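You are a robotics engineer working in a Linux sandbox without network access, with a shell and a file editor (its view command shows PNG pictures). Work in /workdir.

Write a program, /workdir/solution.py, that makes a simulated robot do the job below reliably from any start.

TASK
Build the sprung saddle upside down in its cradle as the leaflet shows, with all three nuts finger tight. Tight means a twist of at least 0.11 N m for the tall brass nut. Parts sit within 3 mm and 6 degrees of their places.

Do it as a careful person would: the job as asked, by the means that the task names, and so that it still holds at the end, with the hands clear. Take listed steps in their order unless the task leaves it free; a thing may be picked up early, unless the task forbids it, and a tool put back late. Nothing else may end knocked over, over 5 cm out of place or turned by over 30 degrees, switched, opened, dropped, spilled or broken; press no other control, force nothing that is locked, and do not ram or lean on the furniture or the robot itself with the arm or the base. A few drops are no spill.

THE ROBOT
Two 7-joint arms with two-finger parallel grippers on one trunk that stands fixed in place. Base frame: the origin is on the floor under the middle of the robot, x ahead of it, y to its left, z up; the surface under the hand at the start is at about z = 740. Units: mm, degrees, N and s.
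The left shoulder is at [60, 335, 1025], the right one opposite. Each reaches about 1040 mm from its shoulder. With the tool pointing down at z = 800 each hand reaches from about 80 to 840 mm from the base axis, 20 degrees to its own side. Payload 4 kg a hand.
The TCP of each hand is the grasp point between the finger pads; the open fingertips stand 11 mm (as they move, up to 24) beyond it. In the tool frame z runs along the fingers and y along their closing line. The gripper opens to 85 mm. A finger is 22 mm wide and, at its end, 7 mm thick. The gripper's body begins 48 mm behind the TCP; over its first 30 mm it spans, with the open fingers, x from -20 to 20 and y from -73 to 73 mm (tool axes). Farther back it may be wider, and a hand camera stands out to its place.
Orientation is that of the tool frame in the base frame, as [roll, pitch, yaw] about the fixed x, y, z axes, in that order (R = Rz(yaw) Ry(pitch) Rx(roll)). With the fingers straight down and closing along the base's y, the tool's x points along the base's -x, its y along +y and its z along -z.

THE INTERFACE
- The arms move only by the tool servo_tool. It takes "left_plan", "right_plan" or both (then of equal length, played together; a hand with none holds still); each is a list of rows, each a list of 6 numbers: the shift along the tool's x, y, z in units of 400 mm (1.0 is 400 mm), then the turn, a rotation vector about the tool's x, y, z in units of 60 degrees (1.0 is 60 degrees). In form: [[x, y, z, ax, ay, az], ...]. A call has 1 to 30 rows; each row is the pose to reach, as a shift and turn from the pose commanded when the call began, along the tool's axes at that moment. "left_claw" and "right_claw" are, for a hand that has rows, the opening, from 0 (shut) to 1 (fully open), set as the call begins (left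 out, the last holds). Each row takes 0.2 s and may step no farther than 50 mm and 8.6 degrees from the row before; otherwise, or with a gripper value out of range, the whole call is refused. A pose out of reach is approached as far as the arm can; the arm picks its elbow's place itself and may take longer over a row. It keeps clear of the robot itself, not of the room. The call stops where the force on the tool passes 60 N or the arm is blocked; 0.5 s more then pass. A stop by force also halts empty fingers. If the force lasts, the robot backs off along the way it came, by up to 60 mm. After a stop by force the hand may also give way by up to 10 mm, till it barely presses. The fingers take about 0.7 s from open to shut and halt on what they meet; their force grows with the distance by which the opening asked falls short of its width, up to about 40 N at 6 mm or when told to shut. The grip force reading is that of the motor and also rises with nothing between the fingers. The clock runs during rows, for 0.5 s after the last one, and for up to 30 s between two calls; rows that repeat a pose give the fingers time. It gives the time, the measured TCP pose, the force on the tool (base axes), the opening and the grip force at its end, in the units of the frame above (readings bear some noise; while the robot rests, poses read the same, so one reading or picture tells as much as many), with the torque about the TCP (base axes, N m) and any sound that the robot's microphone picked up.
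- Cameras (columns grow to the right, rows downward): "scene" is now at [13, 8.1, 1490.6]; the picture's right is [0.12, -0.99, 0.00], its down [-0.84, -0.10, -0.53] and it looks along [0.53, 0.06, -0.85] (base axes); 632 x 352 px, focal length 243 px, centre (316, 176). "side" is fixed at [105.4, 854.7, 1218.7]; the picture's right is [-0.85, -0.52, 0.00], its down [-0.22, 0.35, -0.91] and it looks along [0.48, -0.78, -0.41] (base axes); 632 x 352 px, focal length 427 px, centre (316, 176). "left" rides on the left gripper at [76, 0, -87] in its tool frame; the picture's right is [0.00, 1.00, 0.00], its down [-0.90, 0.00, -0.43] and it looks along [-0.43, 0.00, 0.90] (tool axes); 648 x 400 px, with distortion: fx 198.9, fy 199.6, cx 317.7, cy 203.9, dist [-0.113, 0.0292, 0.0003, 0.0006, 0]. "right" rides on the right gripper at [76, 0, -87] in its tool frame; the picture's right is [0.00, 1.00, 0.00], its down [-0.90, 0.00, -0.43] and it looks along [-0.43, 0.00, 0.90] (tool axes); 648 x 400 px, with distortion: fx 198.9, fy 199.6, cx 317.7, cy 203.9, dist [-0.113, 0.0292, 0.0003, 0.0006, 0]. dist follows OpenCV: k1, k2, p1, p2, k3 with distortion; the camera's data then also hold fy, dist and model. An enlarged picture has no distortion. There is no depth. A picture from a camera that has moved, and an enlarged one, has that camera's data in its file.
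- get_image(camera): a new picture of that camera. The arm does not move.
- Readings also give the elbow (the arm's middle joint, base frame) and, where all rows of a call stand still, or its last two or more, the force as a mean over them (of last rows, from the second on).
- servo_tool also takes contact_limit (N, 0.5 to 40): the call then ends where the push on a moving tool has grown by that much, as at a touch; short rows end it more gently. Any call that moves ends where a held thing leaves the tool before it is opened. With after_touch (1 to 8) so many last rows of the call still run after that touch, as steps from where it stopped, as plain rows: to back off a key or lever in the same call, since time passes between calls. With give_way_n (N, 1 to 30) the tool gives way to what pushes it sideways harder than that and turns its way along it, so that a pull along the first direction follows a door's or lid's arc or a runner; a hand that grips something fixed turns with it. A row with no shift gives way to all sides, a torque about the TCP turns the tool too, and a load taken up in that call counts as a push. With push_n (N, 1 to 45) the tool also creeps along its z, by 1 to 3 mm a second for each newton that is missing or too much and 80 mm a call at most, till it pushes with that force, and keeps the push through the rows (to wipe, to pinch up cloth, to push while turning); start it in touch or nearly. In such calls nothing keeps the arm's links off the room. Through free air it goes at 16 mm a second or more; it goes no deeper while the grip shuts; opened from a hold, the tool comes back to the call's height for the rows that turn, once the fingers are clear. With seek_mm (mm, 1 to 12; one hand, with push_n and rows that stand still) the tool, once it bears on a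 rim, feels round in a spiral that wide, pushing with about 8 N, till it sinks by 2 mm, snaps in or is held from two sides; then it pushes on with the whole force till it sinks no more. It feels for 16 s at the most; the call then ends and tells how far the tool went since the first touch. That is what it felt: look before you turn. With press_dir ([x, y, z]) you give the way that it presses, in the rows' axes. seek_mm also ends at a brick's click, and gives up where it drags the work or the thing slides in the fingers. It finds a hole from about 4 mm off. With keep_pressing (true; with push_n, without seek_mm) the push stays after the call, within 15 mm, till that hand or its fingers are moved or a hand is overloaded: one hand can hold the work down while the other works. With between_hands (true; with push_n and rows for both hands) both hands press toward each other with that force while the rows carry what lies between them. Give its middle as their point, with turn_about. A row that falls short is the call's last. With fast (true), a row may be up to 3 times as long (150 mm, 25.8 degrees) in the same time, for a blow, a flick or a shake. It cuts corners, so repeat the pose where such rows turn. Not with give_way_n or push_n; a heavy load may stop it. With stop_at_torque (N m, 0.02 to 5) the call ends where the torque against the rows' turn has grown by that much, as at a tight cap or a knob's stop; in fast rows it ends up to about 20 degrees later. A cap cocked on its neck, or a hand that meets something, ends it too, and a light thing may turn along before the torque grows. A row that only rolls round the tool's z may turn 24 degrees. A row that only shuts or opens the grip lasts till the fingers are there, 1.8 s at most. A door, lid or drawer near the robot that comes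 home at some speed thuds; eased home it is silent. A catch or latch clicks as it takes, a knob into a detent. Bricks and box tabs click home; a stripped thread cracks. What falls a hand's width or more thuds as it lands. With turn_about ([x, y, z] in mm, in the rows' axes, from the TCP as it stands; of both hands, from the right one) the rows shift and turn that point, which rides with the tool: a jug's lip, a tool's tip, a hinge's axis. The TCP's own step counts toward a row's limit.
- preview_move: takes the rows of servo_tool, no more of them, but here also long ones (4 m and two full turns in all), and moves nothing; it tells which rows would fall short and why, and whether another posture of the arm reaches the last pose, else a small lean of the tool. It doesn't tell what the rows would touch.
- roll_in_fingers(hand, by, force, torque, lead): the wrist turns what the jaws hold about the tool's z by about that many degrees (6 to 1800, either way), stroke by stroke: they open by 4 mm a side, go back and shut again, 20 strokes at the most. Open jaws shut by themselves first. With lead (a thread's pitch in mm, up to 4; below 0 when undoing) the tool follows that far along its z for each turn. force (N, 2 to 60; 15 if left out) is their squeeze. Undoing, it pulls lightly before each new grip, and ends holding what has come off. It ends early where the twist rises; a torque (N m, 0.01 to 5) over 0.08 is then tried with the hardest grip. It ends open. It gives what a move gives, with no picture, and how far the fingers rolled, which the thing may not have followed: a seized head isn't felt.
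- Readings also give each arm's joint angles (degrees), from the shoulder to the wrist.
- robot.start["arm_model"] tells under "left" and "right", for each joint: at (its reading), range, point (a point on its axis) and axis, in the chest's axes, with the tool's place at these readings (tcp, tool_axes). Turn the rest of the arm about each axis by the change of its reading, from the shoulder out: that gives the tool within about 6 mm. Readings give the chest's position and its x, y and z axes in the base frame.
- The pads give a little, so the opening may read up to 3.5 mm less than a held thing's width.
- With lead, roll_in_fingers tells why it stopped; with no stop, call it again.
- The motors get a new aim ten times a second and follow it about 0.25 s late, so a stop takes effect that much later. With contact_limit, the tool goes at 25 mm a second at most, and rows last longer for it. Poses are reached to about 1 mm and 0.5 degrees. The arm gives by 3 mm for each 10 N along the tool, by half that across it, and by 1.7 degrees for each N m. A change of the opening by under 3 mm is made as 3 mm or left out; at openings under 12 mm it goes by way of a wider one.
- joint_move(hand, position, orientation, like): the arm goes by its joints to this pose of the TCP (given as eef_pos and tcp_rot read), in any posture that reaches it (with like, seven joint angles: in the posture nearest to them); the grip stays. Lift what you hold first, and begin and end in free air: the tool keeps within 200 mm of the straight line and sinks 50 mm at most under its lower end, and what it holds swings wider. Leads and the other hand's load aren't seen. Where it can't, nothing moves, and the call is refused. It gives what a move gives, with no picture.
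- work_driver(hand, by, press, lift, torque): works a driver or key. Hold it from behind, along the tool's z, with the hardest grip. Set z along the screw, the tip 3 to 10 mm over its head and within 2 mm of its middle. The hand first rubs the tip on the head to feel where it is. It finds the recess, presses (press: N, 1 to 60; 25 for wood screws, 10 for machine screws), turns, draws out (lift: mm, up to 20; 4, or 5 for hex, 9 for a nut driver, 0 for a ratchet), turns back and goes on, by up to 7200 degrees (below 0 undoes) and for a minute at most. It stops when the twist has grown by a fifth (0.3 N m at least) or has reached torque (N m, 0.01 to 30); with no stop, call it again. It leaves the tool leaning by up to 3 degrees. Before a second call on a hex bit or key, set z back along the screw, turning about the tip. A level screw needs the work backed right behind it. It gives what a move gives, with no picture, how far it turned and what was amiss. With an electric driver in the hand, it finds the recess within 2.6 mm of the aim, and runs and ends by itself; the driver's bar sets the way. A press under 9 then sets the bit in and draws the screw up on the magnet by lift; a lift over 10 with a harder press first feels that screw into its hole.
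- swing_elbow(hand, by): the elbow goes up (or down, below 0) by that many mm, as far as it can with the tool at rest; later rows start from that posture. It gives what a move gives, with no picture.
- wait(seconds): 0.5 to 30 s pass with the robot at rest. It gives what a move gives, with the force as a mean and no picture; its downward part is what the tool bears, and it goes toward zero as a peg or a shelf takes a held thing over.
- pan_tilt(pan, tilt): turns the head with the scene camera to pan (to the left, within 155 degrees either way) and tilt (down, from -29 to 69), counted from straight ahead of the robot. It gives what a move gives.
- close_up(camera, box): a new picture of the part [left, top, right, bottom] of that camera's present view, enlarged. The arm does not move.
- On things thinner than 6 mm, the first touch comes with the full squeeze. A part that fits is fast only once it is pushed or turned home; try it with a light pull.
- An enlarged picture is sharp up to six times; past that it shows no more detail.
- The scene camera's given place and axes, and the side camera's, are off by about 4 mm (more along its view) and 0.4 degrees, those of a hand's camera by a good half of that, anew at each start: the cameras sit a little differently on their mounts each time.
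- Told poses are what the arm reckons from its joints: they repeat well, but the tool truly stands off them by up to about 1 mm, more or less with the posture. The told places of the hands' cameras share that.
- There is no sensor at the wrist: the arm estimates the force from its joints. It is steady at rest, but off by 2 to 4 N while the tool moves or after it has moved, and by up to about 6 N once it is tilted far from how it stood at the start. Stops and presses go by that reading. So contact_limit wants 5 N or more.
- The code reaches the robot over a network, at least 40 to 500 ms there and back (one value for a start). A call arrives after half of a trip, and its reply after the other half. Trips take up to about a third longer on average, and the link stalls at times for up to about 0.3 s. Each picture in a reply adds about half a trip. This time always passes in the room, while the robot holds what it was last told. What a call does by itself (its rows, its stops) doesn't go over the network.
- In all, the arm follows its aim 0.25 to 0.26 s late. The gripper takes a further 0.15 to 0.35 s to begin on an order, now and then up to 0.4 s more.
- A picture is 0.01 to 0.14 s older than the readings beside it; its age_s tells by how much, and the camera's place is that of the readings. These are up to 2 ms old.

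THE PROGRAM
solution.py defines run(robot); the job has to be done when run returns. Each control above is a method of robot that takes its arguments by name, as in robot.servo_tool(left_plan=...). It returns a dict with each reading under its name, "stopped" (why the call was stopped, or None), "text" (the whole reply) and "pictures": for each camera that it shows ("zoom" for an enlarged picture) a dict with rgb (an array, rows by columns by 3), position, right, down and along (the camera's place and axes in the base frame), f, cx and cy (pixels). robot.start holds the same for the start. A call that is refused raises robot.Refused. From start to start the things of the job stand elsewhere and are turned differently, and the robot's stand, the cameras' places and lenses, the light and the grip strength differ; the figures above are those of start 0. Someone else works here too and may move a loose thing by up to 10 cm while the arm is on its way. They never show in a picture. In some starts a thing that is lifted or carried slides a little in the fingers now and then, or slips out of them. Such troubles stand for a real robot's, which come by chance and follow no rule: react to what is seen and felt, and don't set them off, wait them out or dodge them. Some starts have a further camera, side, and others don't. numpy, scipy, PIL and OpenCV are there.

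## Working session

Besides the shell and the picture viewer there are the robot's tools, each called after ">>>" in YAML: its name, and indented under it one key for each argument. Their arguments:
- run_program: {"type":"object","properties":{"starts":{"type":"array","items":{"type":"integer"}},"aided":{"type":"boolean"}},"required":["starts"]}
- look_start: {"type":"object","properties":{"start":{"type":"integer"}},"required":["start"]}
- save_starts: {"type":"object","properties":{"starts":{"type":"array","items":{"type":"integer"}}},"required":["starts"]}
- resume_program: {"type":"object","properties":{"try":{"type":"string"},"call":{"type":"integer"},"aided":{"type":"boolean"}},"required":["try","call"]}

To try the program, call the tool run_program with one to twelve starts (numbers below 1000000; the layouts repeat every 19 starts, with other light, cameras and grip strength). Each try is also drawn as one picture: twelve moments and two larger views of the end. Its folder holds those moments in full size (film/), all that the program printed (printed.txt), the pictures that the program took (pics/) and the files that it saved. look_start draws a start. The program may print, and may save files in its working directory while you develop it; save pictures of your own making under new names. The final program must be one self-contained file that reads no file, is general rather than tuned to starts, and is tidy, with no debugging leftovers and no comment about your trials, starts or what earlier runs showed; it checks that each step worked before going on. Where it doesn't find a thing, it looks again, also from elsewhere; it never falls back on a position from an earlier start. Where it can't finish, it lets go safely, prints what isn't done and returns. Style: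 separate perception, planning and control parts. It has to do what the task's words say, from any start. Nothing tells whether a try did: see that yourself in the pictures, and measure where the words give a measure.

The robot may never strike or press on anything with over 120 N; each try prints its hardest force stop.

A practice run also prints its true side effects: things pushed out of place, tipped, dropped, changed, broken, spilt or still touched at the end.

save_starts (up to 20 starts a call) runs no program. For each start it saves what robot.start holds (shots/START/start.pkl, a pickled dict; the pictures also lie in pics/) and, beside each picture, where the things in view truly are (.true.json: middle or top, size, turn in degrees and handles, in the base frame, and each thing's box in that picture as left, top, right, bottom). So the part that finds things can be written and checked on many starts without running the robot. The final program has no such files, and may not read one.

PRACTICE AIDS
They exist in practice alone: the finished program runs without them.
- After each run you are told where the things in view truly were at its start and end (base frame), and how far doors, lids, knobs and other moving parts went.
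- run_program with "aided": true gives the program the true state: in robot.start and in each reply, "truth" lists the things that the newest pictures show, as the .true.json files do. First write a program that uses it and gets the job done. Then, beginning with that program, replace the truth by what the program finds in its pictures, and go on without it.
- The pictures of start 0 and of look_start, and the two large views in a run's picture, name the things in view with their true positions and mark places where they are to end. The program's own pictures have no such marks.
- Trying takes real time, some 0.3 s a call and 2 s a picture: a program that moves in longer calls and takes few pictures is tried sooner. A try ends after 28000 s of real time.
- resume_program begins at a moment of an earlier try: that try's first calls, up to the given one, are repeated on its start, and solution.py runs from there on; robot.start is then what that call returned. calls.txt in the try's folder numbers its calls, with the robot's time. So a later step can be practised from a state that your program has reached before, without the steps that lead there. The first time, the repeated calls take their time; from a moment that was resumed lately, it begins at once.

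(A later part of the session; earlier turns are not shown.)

```bash
cd /workdir; cat src/d_scene.py src/d_tparts.py
```

```text
# ======================================================================================
# Perception: where the board, the saddle and the parts are
# ======================================================================================


@dataclass(eq=False)
class Part:
    kind: Kind
    at: np.ndarray
    located: bool = False   # seen from near by, not only from afar
    perch: Step = None      # the step on whose stud it has come to rest short of its place

    @property
    def envelope(self):
        return Body(self.kind.hull or self.kind.solids, self.at)

    @property
    def middle(self):
        return carry(self.at, self.kind.middle)

    @property
    def tilt(self):
        return angle(self.at[:3, 2], Z)


class Scene:
    """What is known of the table at present."""

    def __init__(self, board):
        self.board = board
        self.leaflet = None
        self.loose, self.fitted = [], []
        self.rests = list(RESTS)    # the pedestals whose parts have not been touched
        self.mistaken = []          # parts that seemed to be there, but were not
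        self.shunned = []           # tool poses that did not work out

    def move_board(self, at):
        for part in self.fitted:
            part.at = at @ inverse(self.board) @ part.at
        self.board = at

    def strike_off(self, part, mistaken=False):
        """Notes that a loose part is no longer where it was, or never was there."""
        self.loose.remove(part)
        self.rests = [(kind, rest) for kind, rest in self.rests
                      if np.linalg.norm((self.board @ rest - part.at)[:3, 3]) > 15]
        if mistaken:
            self.mistaken.append(part)

    def missing(self, kind):
        """How many parts of a kind are neither fitted nor known to lie somewhere."""
        return sum(step.kind is kind for step in STEPS) - sum(part.kind is kind for part in self.loose + self.fitted)

    def fixtures(self):
        sunk = shifted(self.board, -1.7 * Z)    # the fingertips may graze these tops, but not their sides
        bodies = [Body([TABLE], sunk, 1.4), Body([SLAB], sunk, 1.4), Body(SHELL, sunk, 1.4),
                  *(Body([stud], self.board) for stud in STUDS),
                  *(Body([solid], self.board, 1.5) for solid in CRADLE + PEDESTALS),
                  *(Body([wall], self.board, 25.0) for wall in WALLS)]
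        if self.leaflet is not None:
            bodies.append(Body([LEAFLET_STAND], self.leaflet, 18.0))
        return bodies

    def bodies(self, without=None):
        return self.fixtures() + [
            Body(part.kind.hull or part.kind.solids, part.at, 0.5 if part in self.fitted else 3.0 if part.located else 8.0)
            for part in self.loose + self.fitted if part is not without]

    def parts(self, kind):
        return [part for part in self.loose if part.kind is kind]

    @staticmethod
    def near(a, b):
        """Whether one part may be in the way of the fingers that take the other."""
        return min(a.envelope.distance(b.middle[None])[0], b.envelope.distance(a.middle[None])[0]) < 65

    def has_room(self, part, without=None):
        """Whether the middle of a part lies outside the leaflet's stand and every other located part."""
        bodies = [other.envelope for other in self.loose + self.fitted if other is not without and other.located]
        bodies.append(Body([LEAFLET_STAND], self.leaflet))
        return all(body.distance(part.middle[None])[0] > 0 for body in bodies)

    def on_stud(self, part):
        """Whether a stud may be sticking through a part."""
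        return part.envelope.distance(carry(self.board, edge_points(STUDS, 3))).min() < 2

    def neighbours(self, point, without=None):
        """The bodies that may hide something near a point."""
        return [part.envelope for part in self.loose + self.fitted
                if part is not without and part.located and np.linalg.norm(part.middle - point) < 105 + part.kind.radius]


def find_pads(view, opening):
    """The mount of a hand's camera as its own finger pads tell it, and how well they match."""
    solids = pad_edges(opening)
    guess = search([view], solids, [view.carrier], grid(7, 1, (X, Y, Z)))[0]
    fit = refine([view], solids, guess.at, (2, 2, 2, 0.2, 0.2, 0.2), reaches=(1, 1, 0.7, 0.7, 0.5, 0.5))
    return remount(view, fit.at, view.carrier), fit.score


def find_saddle(views, guess, pads):
    """The saddle's pose and the camera's mount, from views all round and views of the pads."""
    guesses = [guess @ pose(rotation=turn(Z, yaw)) for yaw in (-1.5, 0, 1.5)]
    rough = search(views, LANDMARKS, guesses, grid(18, 2, (X, Y, Z)))[0]
    return calibrate(views, LANDMARKS, rough.at, (3, 3, 3, 0.05, 0.05, 1), pads, 4)


def find_studs(views, board, studs, others):
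    """The board's pose, made exact at these studs."""
    middle = STUD_TIPS[list(studs)].mean(0)
    solids = [solid for stud in studs for solid in stud_end(*STUD_TIPS[stud] - middle)]
    rough = search(views, solids, [board @ pose(middle)], grid(6, 0.5), others)[0]
    fit = refine(views, solids, rough.at, (2, 2, 0.1, 0.01, 0.01, 0.5 if len(studs) > 1 else 0.01),
                 others, reaches=(0.8, 0.8, 0.6, 0.5, 0.5))
    return Fit(fit.at @ pose(-middle), fit.score)


def find_again(view, part, others):
    """The exact pose of a part that still rests about where it was."""
    kind = part.kind
    rough = search([view], kind.solids, [part.at], grid(5, 0.5), others)[0]
    spin = 0.5 if kind.keyed or part.tilt > 0 else 5
    return refine([view], kind.solids, rough.at, (2, 2, 0.01, 0.01, 0.01, spin), others, reaches=(1, 1, 0.7, 0.7, 0.5))


def find_cant(looks, step, board, others):
    """How a part lies on several studs, from views of each of its eyes: an eye is either down its
    stud or lies on the tip. None if an eye is not there at all."""
    place, eyes, rises = board @ step.place, step.kind.eyes, []
    for views, eye in zip(looks, eyes):
        hole = carry(step.place, eye.at + eye.low * Z)
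        tip = min(STUD_TIPS - hole, key=np.linalg.norm)
        seated, perched = (search(views, [eye], [shifted(place, rise * Z)], grid(play, 0.7), others)[0].score
                           for rise, play in ((0, 2.2), (tip[2], 5)))
        if max(seated, perched) < 0.3:
            return None
        rises.append(tip[2] * (perched > seated))
    rise, *slopes = np.linalg.lstsq([(1, *-eye.at[:2]) for eye in eyes], rises)[0]
    return place @ pose(rise * Z, swing(Z, (*slopes, 1)))


def find_fitted(view, kind, place, highest, others):
    """The pose of a part on its stud, at its place or up to so far over it."""
    guesses = [place @ pose(rotation=turn(Z, spin)) for spin in spins(kind)]
    shifts = np.array([aside + Z * z for aside in grid(0.7, 0.7) for z in np.arange(-2, highest, 0.7)])
    rough = search([view], kind.solids, guesses, shifts, others)[0]
    return refine([view], kind.solids, rough.at, (0.1, 0.1, 2, 0.3, 0.3, 0.3 if kind.keyed else 8), others,
                  reaches=(1.2, 1, 0.8, 0.8, 0.6))


def spins(kind):
    """The turns about its axis at which to look for a part."""
    return [0] if kind.keyed or not kind.period else np.arange(0, kind.period, 15 if kind is NUT else 40)


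def find_held(view, kind, expected, grip, resting):
    """The pose of the part between the fingers. One picture tells its range poorly, so it is taken
    to have shifted along one line only: along the level on which it still rests, or else along the fingers."""
    sideways, closing, forward = view.carrier[:3, :3].T
    along = unit(np.cross(closing, Z)) if resting else forward
    axes, pivot = np.column_stack([np.cross(closing, along), closing, along]), carry(expected, grip.point)
    roll = 2 if kind is FRAME else 0.05

    def best(turns, reach, keep):
        guesses = [pose(pivot, turn(by)) @ shifted(expected, -pivot) for by in turns]
        return max((refine([view], kind.solids, fit.at, (0.01, 0.3, 2, roll, 2, 0.05), axes=axes,
                           reaches=(1.5, 1.2, 0.8, 0.8, 0.6, 0.6, 0.5, 0.5))
                    for fit in search([view], kind.solids, guesses, grid(reach, 0.5, (along,)), keep=keep)),
                   key=lambda fit: fit.score)

    steady = best([0 * X], 3, 1)
    turns = grid(9, 2.2, (closing, sideways)) if kind is FRAME else grid(20, 4, (closing,))
    slid = best(turns, 9 if resting else min(kind.radius, 25), 5)
    return slid if slid.score > 1.1 * steady.score + 0.02 else steady


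def find_board(view):
    """Roughly where the job board lies, from a view of the whole table."""
    guesses = [pose((500, 0, TABLE_HEIGHT + BOARD_THICKNESS), turn(Z, yaw)) for yaw in range(-24, 25, 2)]
    rough = search([view], BOARD_OUTLINE, guesses, grid(330, 8), keep=6)
    return max((refine([view], BOARD_OUTLINE, fit.at, (9, 9, 0.1, 0.01, 0.01, 2), reaches=(12, 9, 7, 7))
                for fit in rough), key=lambda fit: fit.score)


def find_board_again(view, board, freely):
    """The board's pose near where it was: slid on the table or, freely, moved in any way."""
    rough = search([view], BOARD_OUTLINE, [board], grid(20, 2))[0]
    doubt = (5, 5, 5, 0.3, 0.3, 0.6) if freely else (5, 5, 0.1, 0.01, 0.01, 0.6)
    return refine([view], BOARD_OUTLINE + RIVETS, rough.at, doubt, reaches=(8, 6, 4, 3, 3, 2, 2))


def find_leaflet(view, board):
    """Where the leaflet stands behind the board."""
    guesses = [board @ pose((210, 0, -BOARD_THICKNESS), turn(Z, yaw) @ turn(Y, LEAFLET_LEAN)) for yaw in range(-30, 31, 3)]
    rough = search([view], [LEAFLET], guesses, grid(150, 6), keep=6)
    return max((refine([view], [LEAFLET], fit.at, (6, 6, 0.1, 0.01, 0.01, 2), reaches=(10, 8, 6, 6))
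                for fit in rough), key=lambda fit: fit.score)
# ======================================================================================
# Perception: how a loose part rests, told by its edges
# ======================================================================================


class Ground:
    """The height of some bodies over each square millimetre of the table."""

    CORNER = np.array([-200, -720])

    def __init__(self, board, bodies):
        self.board = board
        heights = np.full((800, 1440), -BOARD_THICKNESS, np.float32)
        pieces = [carry(inverse(board) @ body.at, piece)
                  for body in bodies for solid in body.solids for piece in solid.convex_pieces()]
        for piece in sorted(pieces, key=lambda piece: piece[:, 2].max()):
            corners = (piece[:, :2] - self.CORNER)[:, ::-1].round().astype(np.int32)
            cv2.fillConvexPoly(heights, cv2.convexHull(corners), float(piece[:, 2].max()))
        self.heights = cv2.erode(heights, np.ones((3, 3), np.uint8)) + board[2, 3]

    def level(self, points):
        cells = (carry(inverse(self.board), points)[..., :2] - self.CORNER).round().astype(int)
        return self.heights[cells[..., 0].clip(0, 799), cells[..., 1].clip(0, 1439)]

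    def gaps(self, kind, at, shifts):
        """How far a part at this pose, shifted by each of the shifts, floats over the ground."""
        points = carry(at, kind.rim[::1 + len(kind.rim) // 90]) + shifts[:, None]
        return (points[..., 2] - self.level(points)).min(1)


def grounds(scene, without=None):
    """What a part may rest on: table and board alone, these with the fixtures, and those with the other parts."""
    bare = [Body([SLAB], scene.board)]
    fixed = bare + [Body([*CRADLE, *PEDESTALS, *SHELL], scene.board)]
    parts = [part.envelope for part in scene.fitted + scene.loose if part.located and part is not without]
    return [Ground(scene.board, bodies) for bodies in (bare, fixed, fixed + parts)]


def attitudes(kind, leaning):
    """The rotations at which a part may rest on level ground or, with leaning, on other things."""
    def round_about(tilt, count, span=360):
        return [turn(Z, span * k / count) @ turn(X, tilt) for k in range(count)]

    if kind.keyed:
        leans = [swing(Z, lean[:, 2]) for tilt, count in ((15, 5), (33, 9)) for lean in round_about(tilt, count)]
        return [yaw @ lean @ turn(rest) for yaw in round_about(0, round(kind.radius / 3))
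                for lean in (leans if leaning else [np.eye(3)]) for rest in kind.rests]
    tilts = [np.linalg.norm(rest) for rest in kind.rests]
    if leaning:
        tilts = [abs(end - tilt) for end in tilts if end != 90 for tilt in (16, 32, 50, 70)]
    rotations = []
    for tilt in tilts:
        count = 1 if tilt in (0, 180) else round(22 * math.sin(math.radians(tilt))) + 2
        spins = (0,) if kind is not NUT else (0, 15, 30, 45) if tilt == 0 else (30,) if tilt == 90 else (0, 30)
        rotations += [lean @ turn(Z, spin) for lean in round_about(tilt, count, 180 if tilt == 90 else 360) for spin in spins]
    return rotations


def centred(kind, middle, rotation):
    """The pose of a part with its middle at this point."""
    return pose(middle - rotation @ kind.middle, rotation)


def search_resting(views, floors, kind, rotations, around, reach, others, keep):
    """The best few of the poses at which the part rests on one of the floors, its middle near a point."""
    spacing = max(1.5, kind.radius / 16)
    level = grid(reach, spacing)
    step = sample_step(views, kind.solids, centred(kind, around, np.eye(3)), 90)
    found = []
    for rotation in rotations:
        guess = centred(kind, around, rotation)
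        gaps = [floor.gaps(kind, guess, level) for floor in floors]
        shifts = np.vstack([(level - Z * gap[:, None])[gap < lower - 1] for lower, gap in zip([np.inf] + gaps, gaps)])
        scores = edge_scores(views, Body(kind.solids, guess), shifts, spacing, step, others)
        found.append(Fit(shifted(guess, shifts[scores.argmax()]), scores.max()))
    return sorted(found, key=lambda fit: -fit.score)[:keep]


def fit_freely(views, kind, guess, others):
    """Refines a rough pose in all directions; wires and long parts are first tried at turns near by."""
    rounds = []
    if kind is SPRING:
        rounds = [([Z * spin for spin in spins(kind)], 1.2), ([*grid(6, 4), 15 * Z, -15 * Z], 1.2), (grid(3, 2), 1.2)]
    elif kind.keyed:
        rounds = [(grid(1.5 * size, size, (X, Y, Z)), size / 2) for size in (8, 8, 4, 4, 2)]
    for turns, spacing in rounds:
        guesses = [centred(kind, carry(guess, kind.middle), guess[:3, :3] @ turn(by)) for by in turns]
        guess = search(views, kind.solids, guesses, grid(2.5 * spacing, spacing, (X, Y, Z)), others)[0].at
    return refine(views, kind.solids, guess, (3, 3, 3, 8, 8, 12 if kind.period else 0.01), others, axes=guess[:3, :3],
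                  reaches=(1.2, 0.8, 0.8) if kind is SPRING else (3, 2.5, 2, 2, 1.2, 1.2, 0.8, 0.8))


def fit_level(views, kind, guess, others):
    """Refines a rough pose at which the part rests flat on the ground."""
    if kind is SPRING:
        for turns in (spins(kind), (-20, -10, 0, 10, 20)):
            guesses = [guess @ pose(rotation=turn(Z, by)) for by in turns]
            guess = search(views, kind.solids, guesses, grid(3, 0.8), others)[0].at
    lying = abs(guess[2, 2]) < 0.5
    return refine(views, kind.solids, guess, (3, 3, 0.01, 0.01, 0.01, 12 if kind.period or lying else 0.01), others,
                  reaches=(1.2, 0.8, 0.8) if kind is SPRING else (3, 2.5, 2, 2, 1.2, 1.2, 0.8, 0.8))


def locate(views, scene, part):
    """How a part rests near where it was last seen, from views of it from two sides."""
    kind = part.kind
    others, floors = scene.neighbours(part.middle, without=part), grounds(scene, part)

    def rough(leaning):
        return search_resting(views, floors, kind, attitudes(kind, leaning), part.middle, 12 + kind.radius / 3,
                              others, 5 if kind.keyed else 3)

    if kind.keyed:
        return max((fit_freely(views, kind, fit.at, others) for fit in rough(False) + rough(True)), key=lambda fit: fit.score)
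    level = max((fit_level(views, kind, fit.at, others) for fit in rough(False)), key=lambda fit: fit.score)
    leaning = [fit_freely(views, kind, fit.at, others) for fit in rough(True) + [level]]
    leaning = [fit for fit in leaning if 0.1 < abs(fit.at[2, 2]) < 0.985 and fit.score > level.score + 0.02]
    best = max([level, *leaning], key=lambda fit: fit.score)
    if kind.two_ended and best.at[2, 2] < 0:
        best.at = best.at @ pose(rotation=turn(X, 180))
    return best


# ======================================================================================
# Perception: spotting loose parts from afar, by their colour or as something new
# ======================================================================================


def colours(view, scene):
    """Masks of the parts' colours, judged against the bare board or table in the same picture."""
    tones = np.log(cv2.GaussianBlur(view.rgb.astype(np.float32), (0, 0), 1.0) + 8)
    tints = np.dstack([tones[..., 0] - tones[..., 1], tones[..., 1] - tones[..., 2], tones[..., 1]])
    board = view.silhouette([Body([SLAB], scene.board)])
    hidden = view.silhouette([Body(SHELL, scene.board), Body([LEAFLET_STAND], scene.leaflet), *view.screens], 4)
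    table = view.silhouette([Body([TABLE], scene.board)]) & ~board & ~hidden
    bare, tint = max((board & ~hidden, (0, 0, 0)), (table, (0.33, 0.24, 0.1)), key=lambda pair: pair[0].sum())
    red, yellow, light = np.moveaxis(tints - np.median(tints[bare] if bare.any() else tints[0], 0) + tint, 2, 0)
    grey = (red - yellow > 0.1) & (yellow < 0.13) & (red < 0.4)
    glints = np.abs(light - cv2.blur(light, (9, 9))) > 0.12
    return {"brass": (yellow - red > 0.07) & (yellow > 0.2), "orange": red > 0.52, "red": (red > 0.55) & (yellow < 0.35),
            "pale": grey & (light > -0.2), "dark": grey & (light < 0.1),
            "chrome": (yellow < 0.17) & (red > 0.03) & (cv2.blur(glints.astype(np.float32), (7, 7)) > 0.15)}


def colour_share(view, scene, part):
    """How much of a part's silhouette has its colour."""
    inside = view.silhouette([part.envelope], -1) & ~view.silhouette(view.screens)
    return (colours(view, scene)[part.kind.colour] & inside).sum() / (inside.sum() + 1)


def has_colour(views, scene, part):
    """Whether a part shows its colour in any view; the reflector may be turned away."""
    return part.kind is BRACKET or max(colour_share(view, scene, part) for view in views) > 0.2


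def novelties(view, before, scene):
    """The pixels that show a thing which an earlier view did not; where a thing has gone, edges have gone too."""
    now, then = (cv2.GaussianBlur(np.log(rgb.astype(np.float32) + 20), (0, 0), 1.5)
                 for rgb in (view.rgb, view.redrawn(before, scene.board[2, 3])))
    busy_now, busy_then = (cv2.GaussianBlur(np.abs(cv2.Laplacian(tones, -1)).sum(2), (0, 0), 9) for tones in (now, then))
    return (np.abs(now - then).max(2) > 0.1) & (busy_now > busy_then)


class Glance:
    """A view from afar, with the pixels in it that may show a loose part."""

    def __init__(self, view, scene, hands, before=None):
        def covered(solids, margin_mm, at=scene.board):
            return view.silhouette([Body(solids, at)], round(margin_mm / self.scale))

        self.view = view
        self.scale = view.mm_per_pixel(view.on_level(np.array(view.rgb.shape[1::-1]) / 2, scene.board[2, 3]))
        table = (covered([TABLE], 0, shifted(scene.board, 25 * Z)) & ~covered([LEAFLET_STAND], 12, scene.leaflet)
                 & ~view.silhouette(hands, 8))
        plain = table & ~covered(SHELL + CRADLE + PEDESTALS + STUDS, 4)
        deck = covered(DECK_TOP, -9) & ~covered(STUDS + RIVETS, 2)
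        self.new = table & (novelties(view, before, scene) if before else False)
        self.colours = {colour: mask & (self.new | (plain if colour in ("pale", "dark") else plain | deck))
                        for colour, mask in colours(view, scene).items()}

    def patches(self, kind, known, ground):
        """(how well it is filled, point) for each spot of the part's size that shows no known body."""
        size = min(2 * kind.radius, 46) / self.scale
        unknown = ~self.view.silhouette(known, 3)
        for mask, weight in ((self.colours[kind.colour], 1.0), (self.new, 0.5)):
            mask = (mask & unknown).astype(np.float32)
            fill = cv2.GaussianBlur(mask, (0, 0), size / 4) - cv2.GaussianBlur(mask, (0, 0), size)
            for _ in range(5):
                pixel = np.unravel_index(fill.argmax(), fill.shape)[::-1]
                if fill.max() < 0.12:
                    break
                sight = self.view.on_level(pixel, ground.board[2, 3] + np.arange(120, -10, -1.0)[:, None])
                under = sight[:, 2] - np.ptp(kind.rim, axis=0).min() / 2 < ground.level(sight)
                yield weight * float(fill.max()), sight[under.argmax()]
                cv2.circle(fill, tuple(map(int, pixel)), round(size), 0, -1)


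def best_view(views, point):
    """The view that has a point nearest to its middle."""
    return min(views, key=lambda view: np.abs(view.pixels(point) / view.rgb.shape[1::-1] - 0.5).max())


def sightings(glances, scene, kind):
    """The poses at which a part of this kind seems to lie, the likeliest first."""
    def trust(point):
        return 0.3 ** sum(part.kind is kind and np.linalg.norm(part.middle - point) < kind.radius + 5
                          for part in scene.mistaken)

    floors, known = grounds(scene), [part.envelope for part in scene.loose + scene.fitted]
    patches = [(fill * trust(point), point, glance.view)
               for glance in glances for fill, point in glance.patches(kind, known, floors[1])]
    found, tried = [], []
    for fill, point, view in sorted(patches, key=lambda patch: -patch[0]):
        if len(tried) < 12 and all(np.linalg.norm(point - other) > kind.radius / 2 for other in tried):
            tried.append(point)
            views = [glance.view for glance in glances if glance.view.inside(glance.view.pixels(point), -90)]
            fit = search_resting(views if kind.keyed else [view], floors, kind, attitudes(kind, False), point,
                                 kind.radius if kind.keyed else 5 + kind.radius / 2, (), 1)[0]
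            found.append(Fit(fit.at, fill * fit.score))
    return sorted(found, key=lambda fit: -fit.score)


def spot_parts(glances, scene):
    """Adds to the scene the missing parts that these glances show."""
    for kind, rest in scene.rests:
        part = Part(kind, scene.board @ rest, located=True)
        if scene.missing(kind) and all(np.linalg.norm(other.middle - part.middle) > 10 for other in scene.parts(kind)):
            view = best_view([glance.view for glance in glances], part.middle)
            if search([view], kind.solids, [part.at], grid(4, 1))[0].score > 0.3:
                scene.loose.append(part)
    for kind in (BUFFER, NUT, SPRING, BUSH, CAP, SEAT, BRACKET, FRAME):
        for fit in sightings(glances, scene, kind) if scene.missing(kind) else ():
            part = Part(kind, fit.at)
            apart = all(np.linalg.norm(other.middle - part.middle) > 0.5 * min(kind.radius, other.kind.radius) + 5
                        for other in scene.loose + scene.fitted)
            if apart and scene.missing(kind) and fit.score > 0.02:
                scene.loose.append(part)
```

```bash
cd /workdir; cat src/e_plan.py
```

```text
# ======================================================================================
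# Planning: what an arm can reach, and what the gripper must keep clear of
# ======================================================================================

SHOULDERS = {"left": np.array([60.0, 335.0, 1025.0]), "right": np.array([60.0, -335.0, 1025.0])}
UPPER_ARM, FOREARM, WRIST_TO_TCP = 421.0, 314.5, 310.0
PARKED_JOINTS = [0, 0, 0, 90, 0, 90, 0]
POINTING_DOWN = np.diag([1.0, -1.0, -1.0])


def attitude(yaw, pitch=0.0):
    """The tool pointing down with its camera toward yaw; pitch leans the wrist toward the camera."""
    return turn(Z, yaw) @ turn(Y, pitch) @ POINTING_DOWN


def parking(side):
    """Where a hand waits, out of the way of the other one and of the head's view."""
    place = np.array([370, math.copysign(410, SHOULDERS[side][1]), 1130])
    return pose(place, attitude(heading(place - SHOULDERS[side])))


def wrist_of(tool):
    return tool[:3, 3] - WRIST_TO_TCP * tool[:3, 2]


def backed(tool, distance):
    return shifted(tool, -distance * tool[:3, 2])


def signed_angle(a, b, axis):
    return math.degrees(math.atan2(cross(a, b) @ axis, a @ b))


def posture(side, tool):
    """With the elbow up: shoulder-to-wrist distance, forearm roll, wrist bend and wrist roll."""
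    to_wrist = wrist_of(tool) - SHOULDERS[side]
    reach = np.linalg.norm(to_wrist)
    across = unit(cross(Z, to_wrist))
    cosine = (UPPER_ARM ** 2 + reach ** 2 - FOREARM ** 2) / (2 * UPPER_ARM * reach)
    elbow = turn(across, -math.degrees(math.acos(min(1.0, cosine)))) @ unit(to_wrist) * UPPER_ARM
    forearm = unit(to_wrist - elbow)
    hinge = unit(cross(forearm, tool[:3, 2]))
    return (reach, signed_angle(across, hinge, forearm), angle(forearm, tool[:3, 2]),
            signed_angle(hinge, -tool[:3, 1], -tool[:3, 2]))


def strain(side, tool):
    """How near a pose is to the arm's limits: 0 is easy, infinity is out of reach."""
    reach, forearm_roll, bend, roll = posture(side, tool)
    across = heading(wrist_of(tool) - SHOULDERS[side]) * (1 if side == "right" else -1)
    if not (262 < reach < 724 and 10 < bend < 110 and abs(forearm_roll) < 100 and abs(roll) < 150 and across < 66):
        return math.inf
    return (max(0, across - 45) / 8 + max(0, reach - 680) / 15 + max(0, 300 - reach) / 20 + max(0, 22 - bend) / 10 + max(0, bend - 95) / 10
            + max(0, abs(roll) - 100) / 30 + abs(roll) / 400 + max(0, abs(forearm_roll) - 50) / 40)


def lean_and_yaw(side, tool, roll=0.0):
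    """Splits an attitude into a lean and a yaw, the yaw counted on from the given wrist roll."""
    lean = swing(-Z, tool[:3, 2])
    outward = heading(wrist_of(tool) - SHOULDERS[side])
    return turn_vector(lean), outward + roll + wrap(heading(lean.T @ tool[:3, 0]) - outward - roll)


def straight_path(side, start, end, stride, roll=0.0):
    """Poses a row apart from start to end; the tool turns the way that its wrist allows."""
    (lean_a, yaw_a), (lean_b, yaw_b) = lean_and_yaw(side, start, roll), lean_and_yaw(side, end)
    if abs(wrap(yaw_b - yaw_a)) < 20 and abs(roll) < 150:
        yaw_b = yaw_a + wrap(yaw_b - yaw_a)
    shift = end[:3, 3] - start[:3, 3]
    rows = max(1, math.ceil(np.linalg.norm(shift) / stride),
               math.ceil(math.hypot(yaw_b - yaw_a, np.linalg.norm(lean_b - lean_a)) / 8))
    return [pose(start[:3, 3] + share * shift,
                 turn(lean_a + share * (lean_b - lean_a)) @ attitude(yaw_a + share * (yaw_b - yaw_a)))
            for share in np.arange(1, rows + 1) / rows]


def path_through(side, waypoints, stride, roll=0.0):
    poses = waypoints[:1]
    for waypoint in waypoints[1:]:
        poses += straight_path(side, poses[-1], waypoint, stride, roll)
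        roll = 0.0
    return poses[1:]


@functools.cache
def gripper_shape(opening):
    solids = fingers(opening) + HOUSING
    return solids, np.vstack([edge_points(fingers(opening), 6), edge_points(HOUSING, 15)])


class Obstacles:
    """Tells how near the gripper comes to the bodies of a scene."""

    def __init__(self, scene, without=None):
        self.bodies = bodies = scene.bodies(without)
        self.shunned = scene.shunned
        rims = [carry(body.at, edge_points(body.solids, 5)) for body in bodies]
        self.points = np.vstack(rims)
        self.owners = np.repeat(np.arange(len(rims)), [len(rim) for rim in rims])
        self.lows, self.highs = np.array([rim.min(0) for rim in rims]), np.array([rim.max(0) for rim in rims])
        self.margins = np.array([body.margin for body in bodies])

    def gaps(self, tool, opening, horizon, load=None):
        """The room left to each body beyond its margin, counted up to the horizon."""
        solids, points = gripper_shape(round(opening))
        points = carry(tool, points if load is None else np.vstack([points, load]))
        gaps = self.margins + horizon
        lows, highs = self.lows - gaps[:, None], self.highs + gaps[:, None]
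        near = (lows < [axis.max() for axis in points.T]).all(1) & (highs > [axis.min() for axis in points.T]).all(1)
        for k in np.flatnonzero(near):
            inside = points[within(points, lows[k], highs[k])]
            if len(inside):
                gaps[k] = min(gaps[k], self.bodies[k].distance(inside).min())
        mine = near[self.owners]
        local = carry(inverse(tool), self.points[mine])
        close = within(local, np.array([-75, -90, -345]) - horizon, np.array([115, 90, 45]) + horizon)
        if close.any():
            np.minimum.at(gaps, self.owners[mine][close], Body(solids).distance(local[close]))
        return gaps - self.margins

    def crowding(self, tool, opening, horizon=8.0):
        """0 if all bodies are beyond the horizon, infinity if one is too near."""
        gaps = self.gaps(tool, opening, horizon)
        return math.inf if gaps.min() < 0 or self.shuns(tool) else float((1 - gaps / horizon).sum())

    def shuns(self, tool):
        return any(np.linalg.norm(at[:2, 3] - tool[:2, 3]) < 45 and np.trace(at[:3, :3].T @ tool[:3, :3]) > 2.9
                   for at in self.shunned)


def routes(side, start, end, board):
    """Lists of waypoints from start to end, the shortest first."""
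    def upright(tool, place):
        return pose(place, attitude(lean_and_yaw(side, tool)[1]))

    def near_side(tool, limit):
        x, y, z = carry(inverse(board), tool[:3, 3])
        return upright(tool, carry(board, (min(x, limit), y, z)))

    def round_shoulder(tool, radius):
        outward = (tool[:3, 3] - SHOULDERS[side]) * (1, 1, 0)
        return upright(tool, tool[:3, 3] - outward + radius * unit(outward))

    yield [end]
    for height in (75, 110, 165, 220, 300):
        a, b = (shifted(tool, Z * max(0, board[2, 3] + height - tool[2, 3])) for tool in (start, end))
        yield [a, b, end]
        for via, size in ((near_side, 60), (near_side, -40), (round_shoulder, 420)):
            yield [a, via(a, size), via(b, size), b, end]
        yield [round_shoulder(a, 420), round_shoulder(b, 420), end]


def plan_route(side, start, end, roll, opening, load, scene):
    """Waypoints that take the gripper and its load from start to end, or None."""
    obstacles, least = Obstacles(scene), min(255, posture(side, start)[0] - 5)
    for comfort in (25.0, 8.0):
        allowed = np.minimum(obstacles.gaps(start, opening, comfort, load), obstacles.gaps(end, opening, comfort, load))
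        for waypoints in routes(side, start, end, scene.board):
            poses = path_through(side, [start, *waypoints], 0.8 * comfort, roll)
            if all(least < posture(side, tool)[0] < 730 for tool in poses) and all(
                    (obstacles.gaps(tool, opening, comfort, load) > allowed - 1).all() for tool in poses):
                return waypoints
    return None


def viewpoint(camera, target, distance, yaw, pitch, ahead, aside=0.0):
    """The tool pose from which its camera sees target so many degrees ahead (to the fingers) and aside."""
    rotation = attitude(yaw, pitch)
    ray = rotation @ unit([-math.tan(math.radians(ahead)), math.tan(math.radians(aside)), 1])
    return pose(target - distance * ray - rotation @ camera[:3, 3], rotation)


def plan_views(side, camera, target, distance, directions, obstacles, screens=(), yaws=range(-120, 121, 30)):
    """Tool poses of one attitude that see the target past the screens, in these (ahead, aside)
    directions, and their cost."""
    outward = heading(target - SHOULDERS[side])
    patch = target + grid(14, 7) + 3 * Z
    options = []
    for yaw, pitch, farther in itertools.product(yaws, (0, -12, 12, -25, 25, -38, 38), (0, 60)):
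        tools = [viewpoint(camera, target, distance + farther, outward + yaw, pitch, *direction) for direction in directions]
        cost = np.mean([strain(side, tool) for tool in tools]) + abs(pitch) / 10 + farther / 20
        if cost < math.inf and screens:
            cost += 6 * np.mean([np.any([body.hides(patch, (tool @ camera)[:3, 3]) for body in screens], 0) for tool in tools])
        options.append((cost, tools))
    for cost, tools in sorted(options, key=lambda option: option[0]):
        if cost < math.inf and all(obstacles.gaps(tool, 60, 20).min() >= 19 and not obstacles.shuns(tool) for tool in tools):
            return cost, tools
    return math.inf, None


def raised_clear(tool, opening, load, obstacles):
    """The pose, raised as far as it takes to have room round the gripper and its load."""
    for _ in range(30):
        if obstacles.gaps(tool, opening, 8, load).min() >= 4:
            break
        tool = shifted(tool, 4 * Z)
    return tool


def way_out(tool, opening, load, obstacles):
    """The least level shift after which nothing overhangs the load."""
    for shift in sorted(grid(30, 6), key=np.linalg.norm):
        if obstacles.gaps(shifted(tool, shift + 3 * Z), opening, 4).min() > -1 and all(
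                obstacles.gaps(shifted(tool, shift + rise * Z), opening, 4, load).min() > -2 for rise in (14, 26, 38)):
            return shift
    return np.zeros(3)


# ======================================================================================
# Planning: how to take a part and where to put it
# ======================================================================================

APPROACH = 55.0
STEEPEST_LEAN = 55.0
LEANS = range(-54, 55, 9)


@dataclass
class Transfer:
    """A way to move a part: the tool's poses as it takes the part and as it lets go."""
    side: str
    grip: Grip
    pick: np.ndarray
    opening: float
    put: np.ndarray
    drop: float     # how far the part falls when it is let go
    cost: float


def grip_frame(grip, spin):
    """The frame of a grip in that of its part."""
    return pose(grip.point, turn(X, 90 * grip.endwise) @ turn(Z, spin))


def grasp(grip, pitch, bite, slide):
    """The tool's pose in the frame of a grip."""
    rotation = attitude(0, pitch)
    return pose(-rotation @ (slide, 0, fingertip(grip.width) - bite), rotation)


def grip_frames(part, grip, exact):
    """(frame, spin, cost) for each way that the pads may close on a part; unless the grasp has to
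    be exact, a nut may be taken by its corners."""
    kind, ends = part.kind, [part.at]
    if kind.two_ended and not grip.endwise and part.tilt > 70:
        ends.append(part.at @ pose(rotation=turn(Y, 180)))
    for end in ends:
        spins = [(spin, 0.0) for spin in grip.spins or ()]
        if not (grip.spins and (exact or kind.keyed or grip.endwise)):
            level = heading(-end[2, :2]) if abs(end[2, 2]) < 0.995 else 0.0
            spins += [(level + spin, 1.5 * bool(grip.spins)) for spin in range(0, 360, 15)]
        for spin, cost in spins:
            frame = end @ grip_frame(grip, spin)
            if abs(frame[2, 1]) < 0.7:
                yield frame, spin * kind.keyed, cost + 4 * abs(frame[2, 1])


def pick_options(part, sides, pitches, exact, places):
    """(least cost in all, cost, tool, the grasp's terms) for each grasp within reach, cheapest first."""
    slides = (0,) if part.kind is NUT and exact else (0, 3.5, -3.5, 7, -7, 10, -10)[:5 if exact else 7]
    shallow = (0.5,) if part.kind is NUT and part.perch else ()
    options = []
    for choice, grip in enumerate(grip for grip in part.kind.grips if not (exact and grip.spare)):
        for (frame, spin, cost), pitch in itertools.product(grip_frames(part, grip, exact), pitches):
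            tool = frame @ grasp(grip, pitch, grip.bites[0], 0)
            lean = angle(tool[:3, 2], -Z)
            for side, fee in sides.items() if lean <= STEEPEST_LEAN else ():
                effort = choice + cost + fee + (lean / 40) ** 2 + max(strain(side, tool), strain(side, backed(tool, APPROACH)))
                for least, _ in places(side, grip, spin, pitch)[:1] if effort < math.inf else ():
                    for (rank, bite), slide in itertools.product(enumerate(grip.bites + shallow), slides):
                        own = effort + rank + (slide / 4.5) ** 2
                        options.append((own + least, own, frame @ grasp(grip, pitch, bite, slide),
                                        (side, grip, spin, pitch, bite, slide)))
    return sorted(options, key=lambda option: option[0])


def plan_transfer(part, sides, pitches, exact, places, obstacles):
    """The best way to take a part to one of the places; places(side, grip, spin, pitch) lists
    (cost, the grip's frame there), cheapest first."""
    @functools.cache
    def best_put(side, grip, spin, pitch, bite, slide):
        best = math.inf, None, 0
        for cost, place in places(side, grip, spin, pitch):
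            if cost >= best[0]:
                break
            for drop in (0, 2, 4, 6):
                tool = shifted(place @ grasp(grip, pitch, bite, slide), Z * drop)
                crowding = obstacles.crowding(tool, grip.width)
                if crowding < math.inf:
                    total = cost + drop / 2 + crowding + obstacles.crowding(tool, grip.width + 10)
                    best = min(best, (total, tool, drop), key=lambda option: option[0])
                    break
        return best

    best, tried = None, 0
    for least, cost, tool, terms in pick_options(part, sides, pitches, exact, places):
        side, grip = terms[:2]
        if best and (least >= best.cost or tried > 40):
            break
        if obstacles.crowding(tool, grip.width) == math.inf:
            continue
        room, opening = min((max(obstacles.crowding(backed(tool, back), grip.width + play) for back in (0, 25, APPROACH))
                             + 10 / play, grip.width + play) for play in (14, 8))
        if room < math.inf:
            put_cost, put, drop = best_put(*terms)
            tried += put_cost < math.inf
            if cost + room + put_cost < (best.cost if best else math.inf):
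                best = Transfer(side, grip, tool, opening, put, drop, cost + room + put_cost)
    return best


def headroom(step):
    """How far over its place a part is clear of its studs."""
    return STUD_TIPS[step.studs[0], 2] - step.place[2, 3] + (0 if step.kind is FRAME else step.kind.depth(np.eye(3)))


def lookout(tool, step):
    """From over its place, where the hand goes to see the studs past the part."""
    aside = {FRAME: 25 * X, BRACKET: 25 * Y}.get(step.kind, (step.kind.width / 2 + 18) * X)
    return shifted(tool, 28 * Z - tool[:3, :3] @ aside * (1, 1, 0))


def plan_fitting(scene, part, step, sides):
    """A way to take the part straight to its place on the saddle, or None."""
    kind, goal = part.kind, scene.board @ step.place
    if kind.two_ended and part.tilt > 3 and not part.perch:
        return None
    if kind is NUT:
        goal = shifted(goal, Z * (headroom(step) - 2))

    @functools.cache
    def places(side, grip, spin, pitch):
        found = []
        for yaw in [spin] if kind.keyed else range(0, 360, 15):
            frame = goal @ grip_frame(grip, yaw)
            tool = frame @ grasp(grip, pitch, grip.bites[0], 0)
            over = shifted(tool, Z * (2 if kind is NUT else headroom(step)))
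            effort = max(strain(side, at) for at in (tool, shifted(over, 28 * Z), lookout(over, step)))
            found.append((effort + abs(pitch) / 5, frame))
        return sorted((place for place in found if place[0] < math.inf), key=lambda place: place[0])

    pitches = (0,) if kind is NUT else (0, 10, -10, 20, -20, 30, -30)
    return plan_transfer(part, sides, pitches, True, places, Obstacles(scene, part))


def free_spots(scene, part, step):
    """Clear spots on the board from which an arm can take a part to its place, with a cost."""
    bodies = scene.bodies(without=part)[2:]
    over = scene.board @ step.place
    spots = []
    for x, y in itertools.product(range(-110, 111, 44), range(-370, 371, 37)):
        point = carry(scene.board, (x, y, 0))
        room = min(body.distance(point[None] + 12 * Z)[0] for body in bodies)
        onward = min(sum(strain(side, pose(at + height * Z, attitude(heading(at - SHOULDERS[side]))))
                         for at, height in ((point, 20), (point, 90), (over[:3, 3], headroom(step) + 45)))
                     for side in SHOULDERS)
        if room > part.kind.width / 2 + 25 and onward < math.inf:
            spots.append((onward + 40 / room + np.linalg.norm(point - part.at[:3, 3]) / 500, point))
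    return spots


def release(kind, rotation):
    """Whether a part that is let go at this rotation falls upright, and the cost: high if it
    only lies still, infinite if it may tumble."""
    offs = [angle(rotation[2], turn(rest)[2]) if kind.keyed else abs(angle(rotation[2], Z) - np.linalg.norm(rest))
            for rest in kind.rests]
    off = min(offs[0], 180 - offs[0]) if kind.two_ended else offs[0]
    if off <= kind.topple:
        return True, off / 6
    return False, min(25 + 8 * rank + off / 6 if off < 10 else math.inf for rank, off in enumerate(offs))


def plan_standing(scene, part, step, sides):
    """A way to stand the part upright on a clear spot of the board, or at least to lay it there; or None."""
    kind, spots = part.kind, free_spots(scene, part, step)
    obstacles, ground = Obstacles(scene, part), grounds(scene, part)[-1]

    def tool_over(spot, yaw, lean, height):
        return pose(spots[spot][1] + height * Z, attitude(yaw, lean))

    @functools.cache
    def has_room(spot, yaw, lean):
        return obstacles.crowding(tool_over(spot, yaw, lean, 34), kind.width) < math.inf

    @functools.cache
    def stations(side, lean):
        """(cost, spot, yaw) where the hand gets down to the board at this lean."""
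        found = sorted((cost + (lean / 40) ** 2 + max(strain(side, tool_over(spot, yaw, lean, z)) for z in (20, 70)), spot, yaw)
                       for (spot, (cost, _)), yaw in itertools.product(enumerate(spots), range(0, 360, 30)))
        return list(itertools.islice(((cost, spot, yaw) for cost, spot, yaw in found
                                      if cost < math.inf and has_room(spot, yaw, lean)), 100))

    @functools.cache
    def open_toward(spot, yaw):
        """Whether a hand can later come in low enough from this direction to stand the part up."""
        tools = [tool_over(spot, yaw + 180, -54, 22)] + [tool_over(spot, yaw, 42, 22)] * (kind.topple < 45)
        return any(min(strain(side, tool) + strain(side, backed(tool, APPROACH)) for side in SHOULDERS) < 5
                   and all(obstacles.crowding(backed(tool, back), 60) < math.inf for back in (0, 25, APPROACH))
                   for tool in tools)

    @functools.cache
    def places(side, grip, spin, pitch):
        frame, options, found = grip_frame(grip, spin), [], []
        for lean in LEANS:
            rotation = turn(Y, lean - pitch) @ frame[:3, :3].T
            upright, fee = release(kind, rotation)
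            if fee < math.inf:
                options += [(cost + fee, spot, yaw, rotation, upright) for cost, spot, yaw in stations(side, lean)]
        for cost, spot, yaw, rotation, upright in sorted(options, key=lambda option: option[0]):
            point, rotation = spots[spot][1], turn(Z, yaw) @ rotation
            if upright or open_toward(spot, round(heading(rotation @ (0.01, 0, 1)))):
                at = pose(point - rotation @ grip.point * (1, 1, 0) + Z * kind.depth(rotation), rotation)
                if ground.level(carry(at, 1.1 * kind.rim)).max() < point[2] + 1:
                    found.append((cost, at @ frame))
            if len(found) == 30:
                break
        return found

    return plan_transfer(part, sides, range(-180, 180, 9), False, places, obstacles)
```

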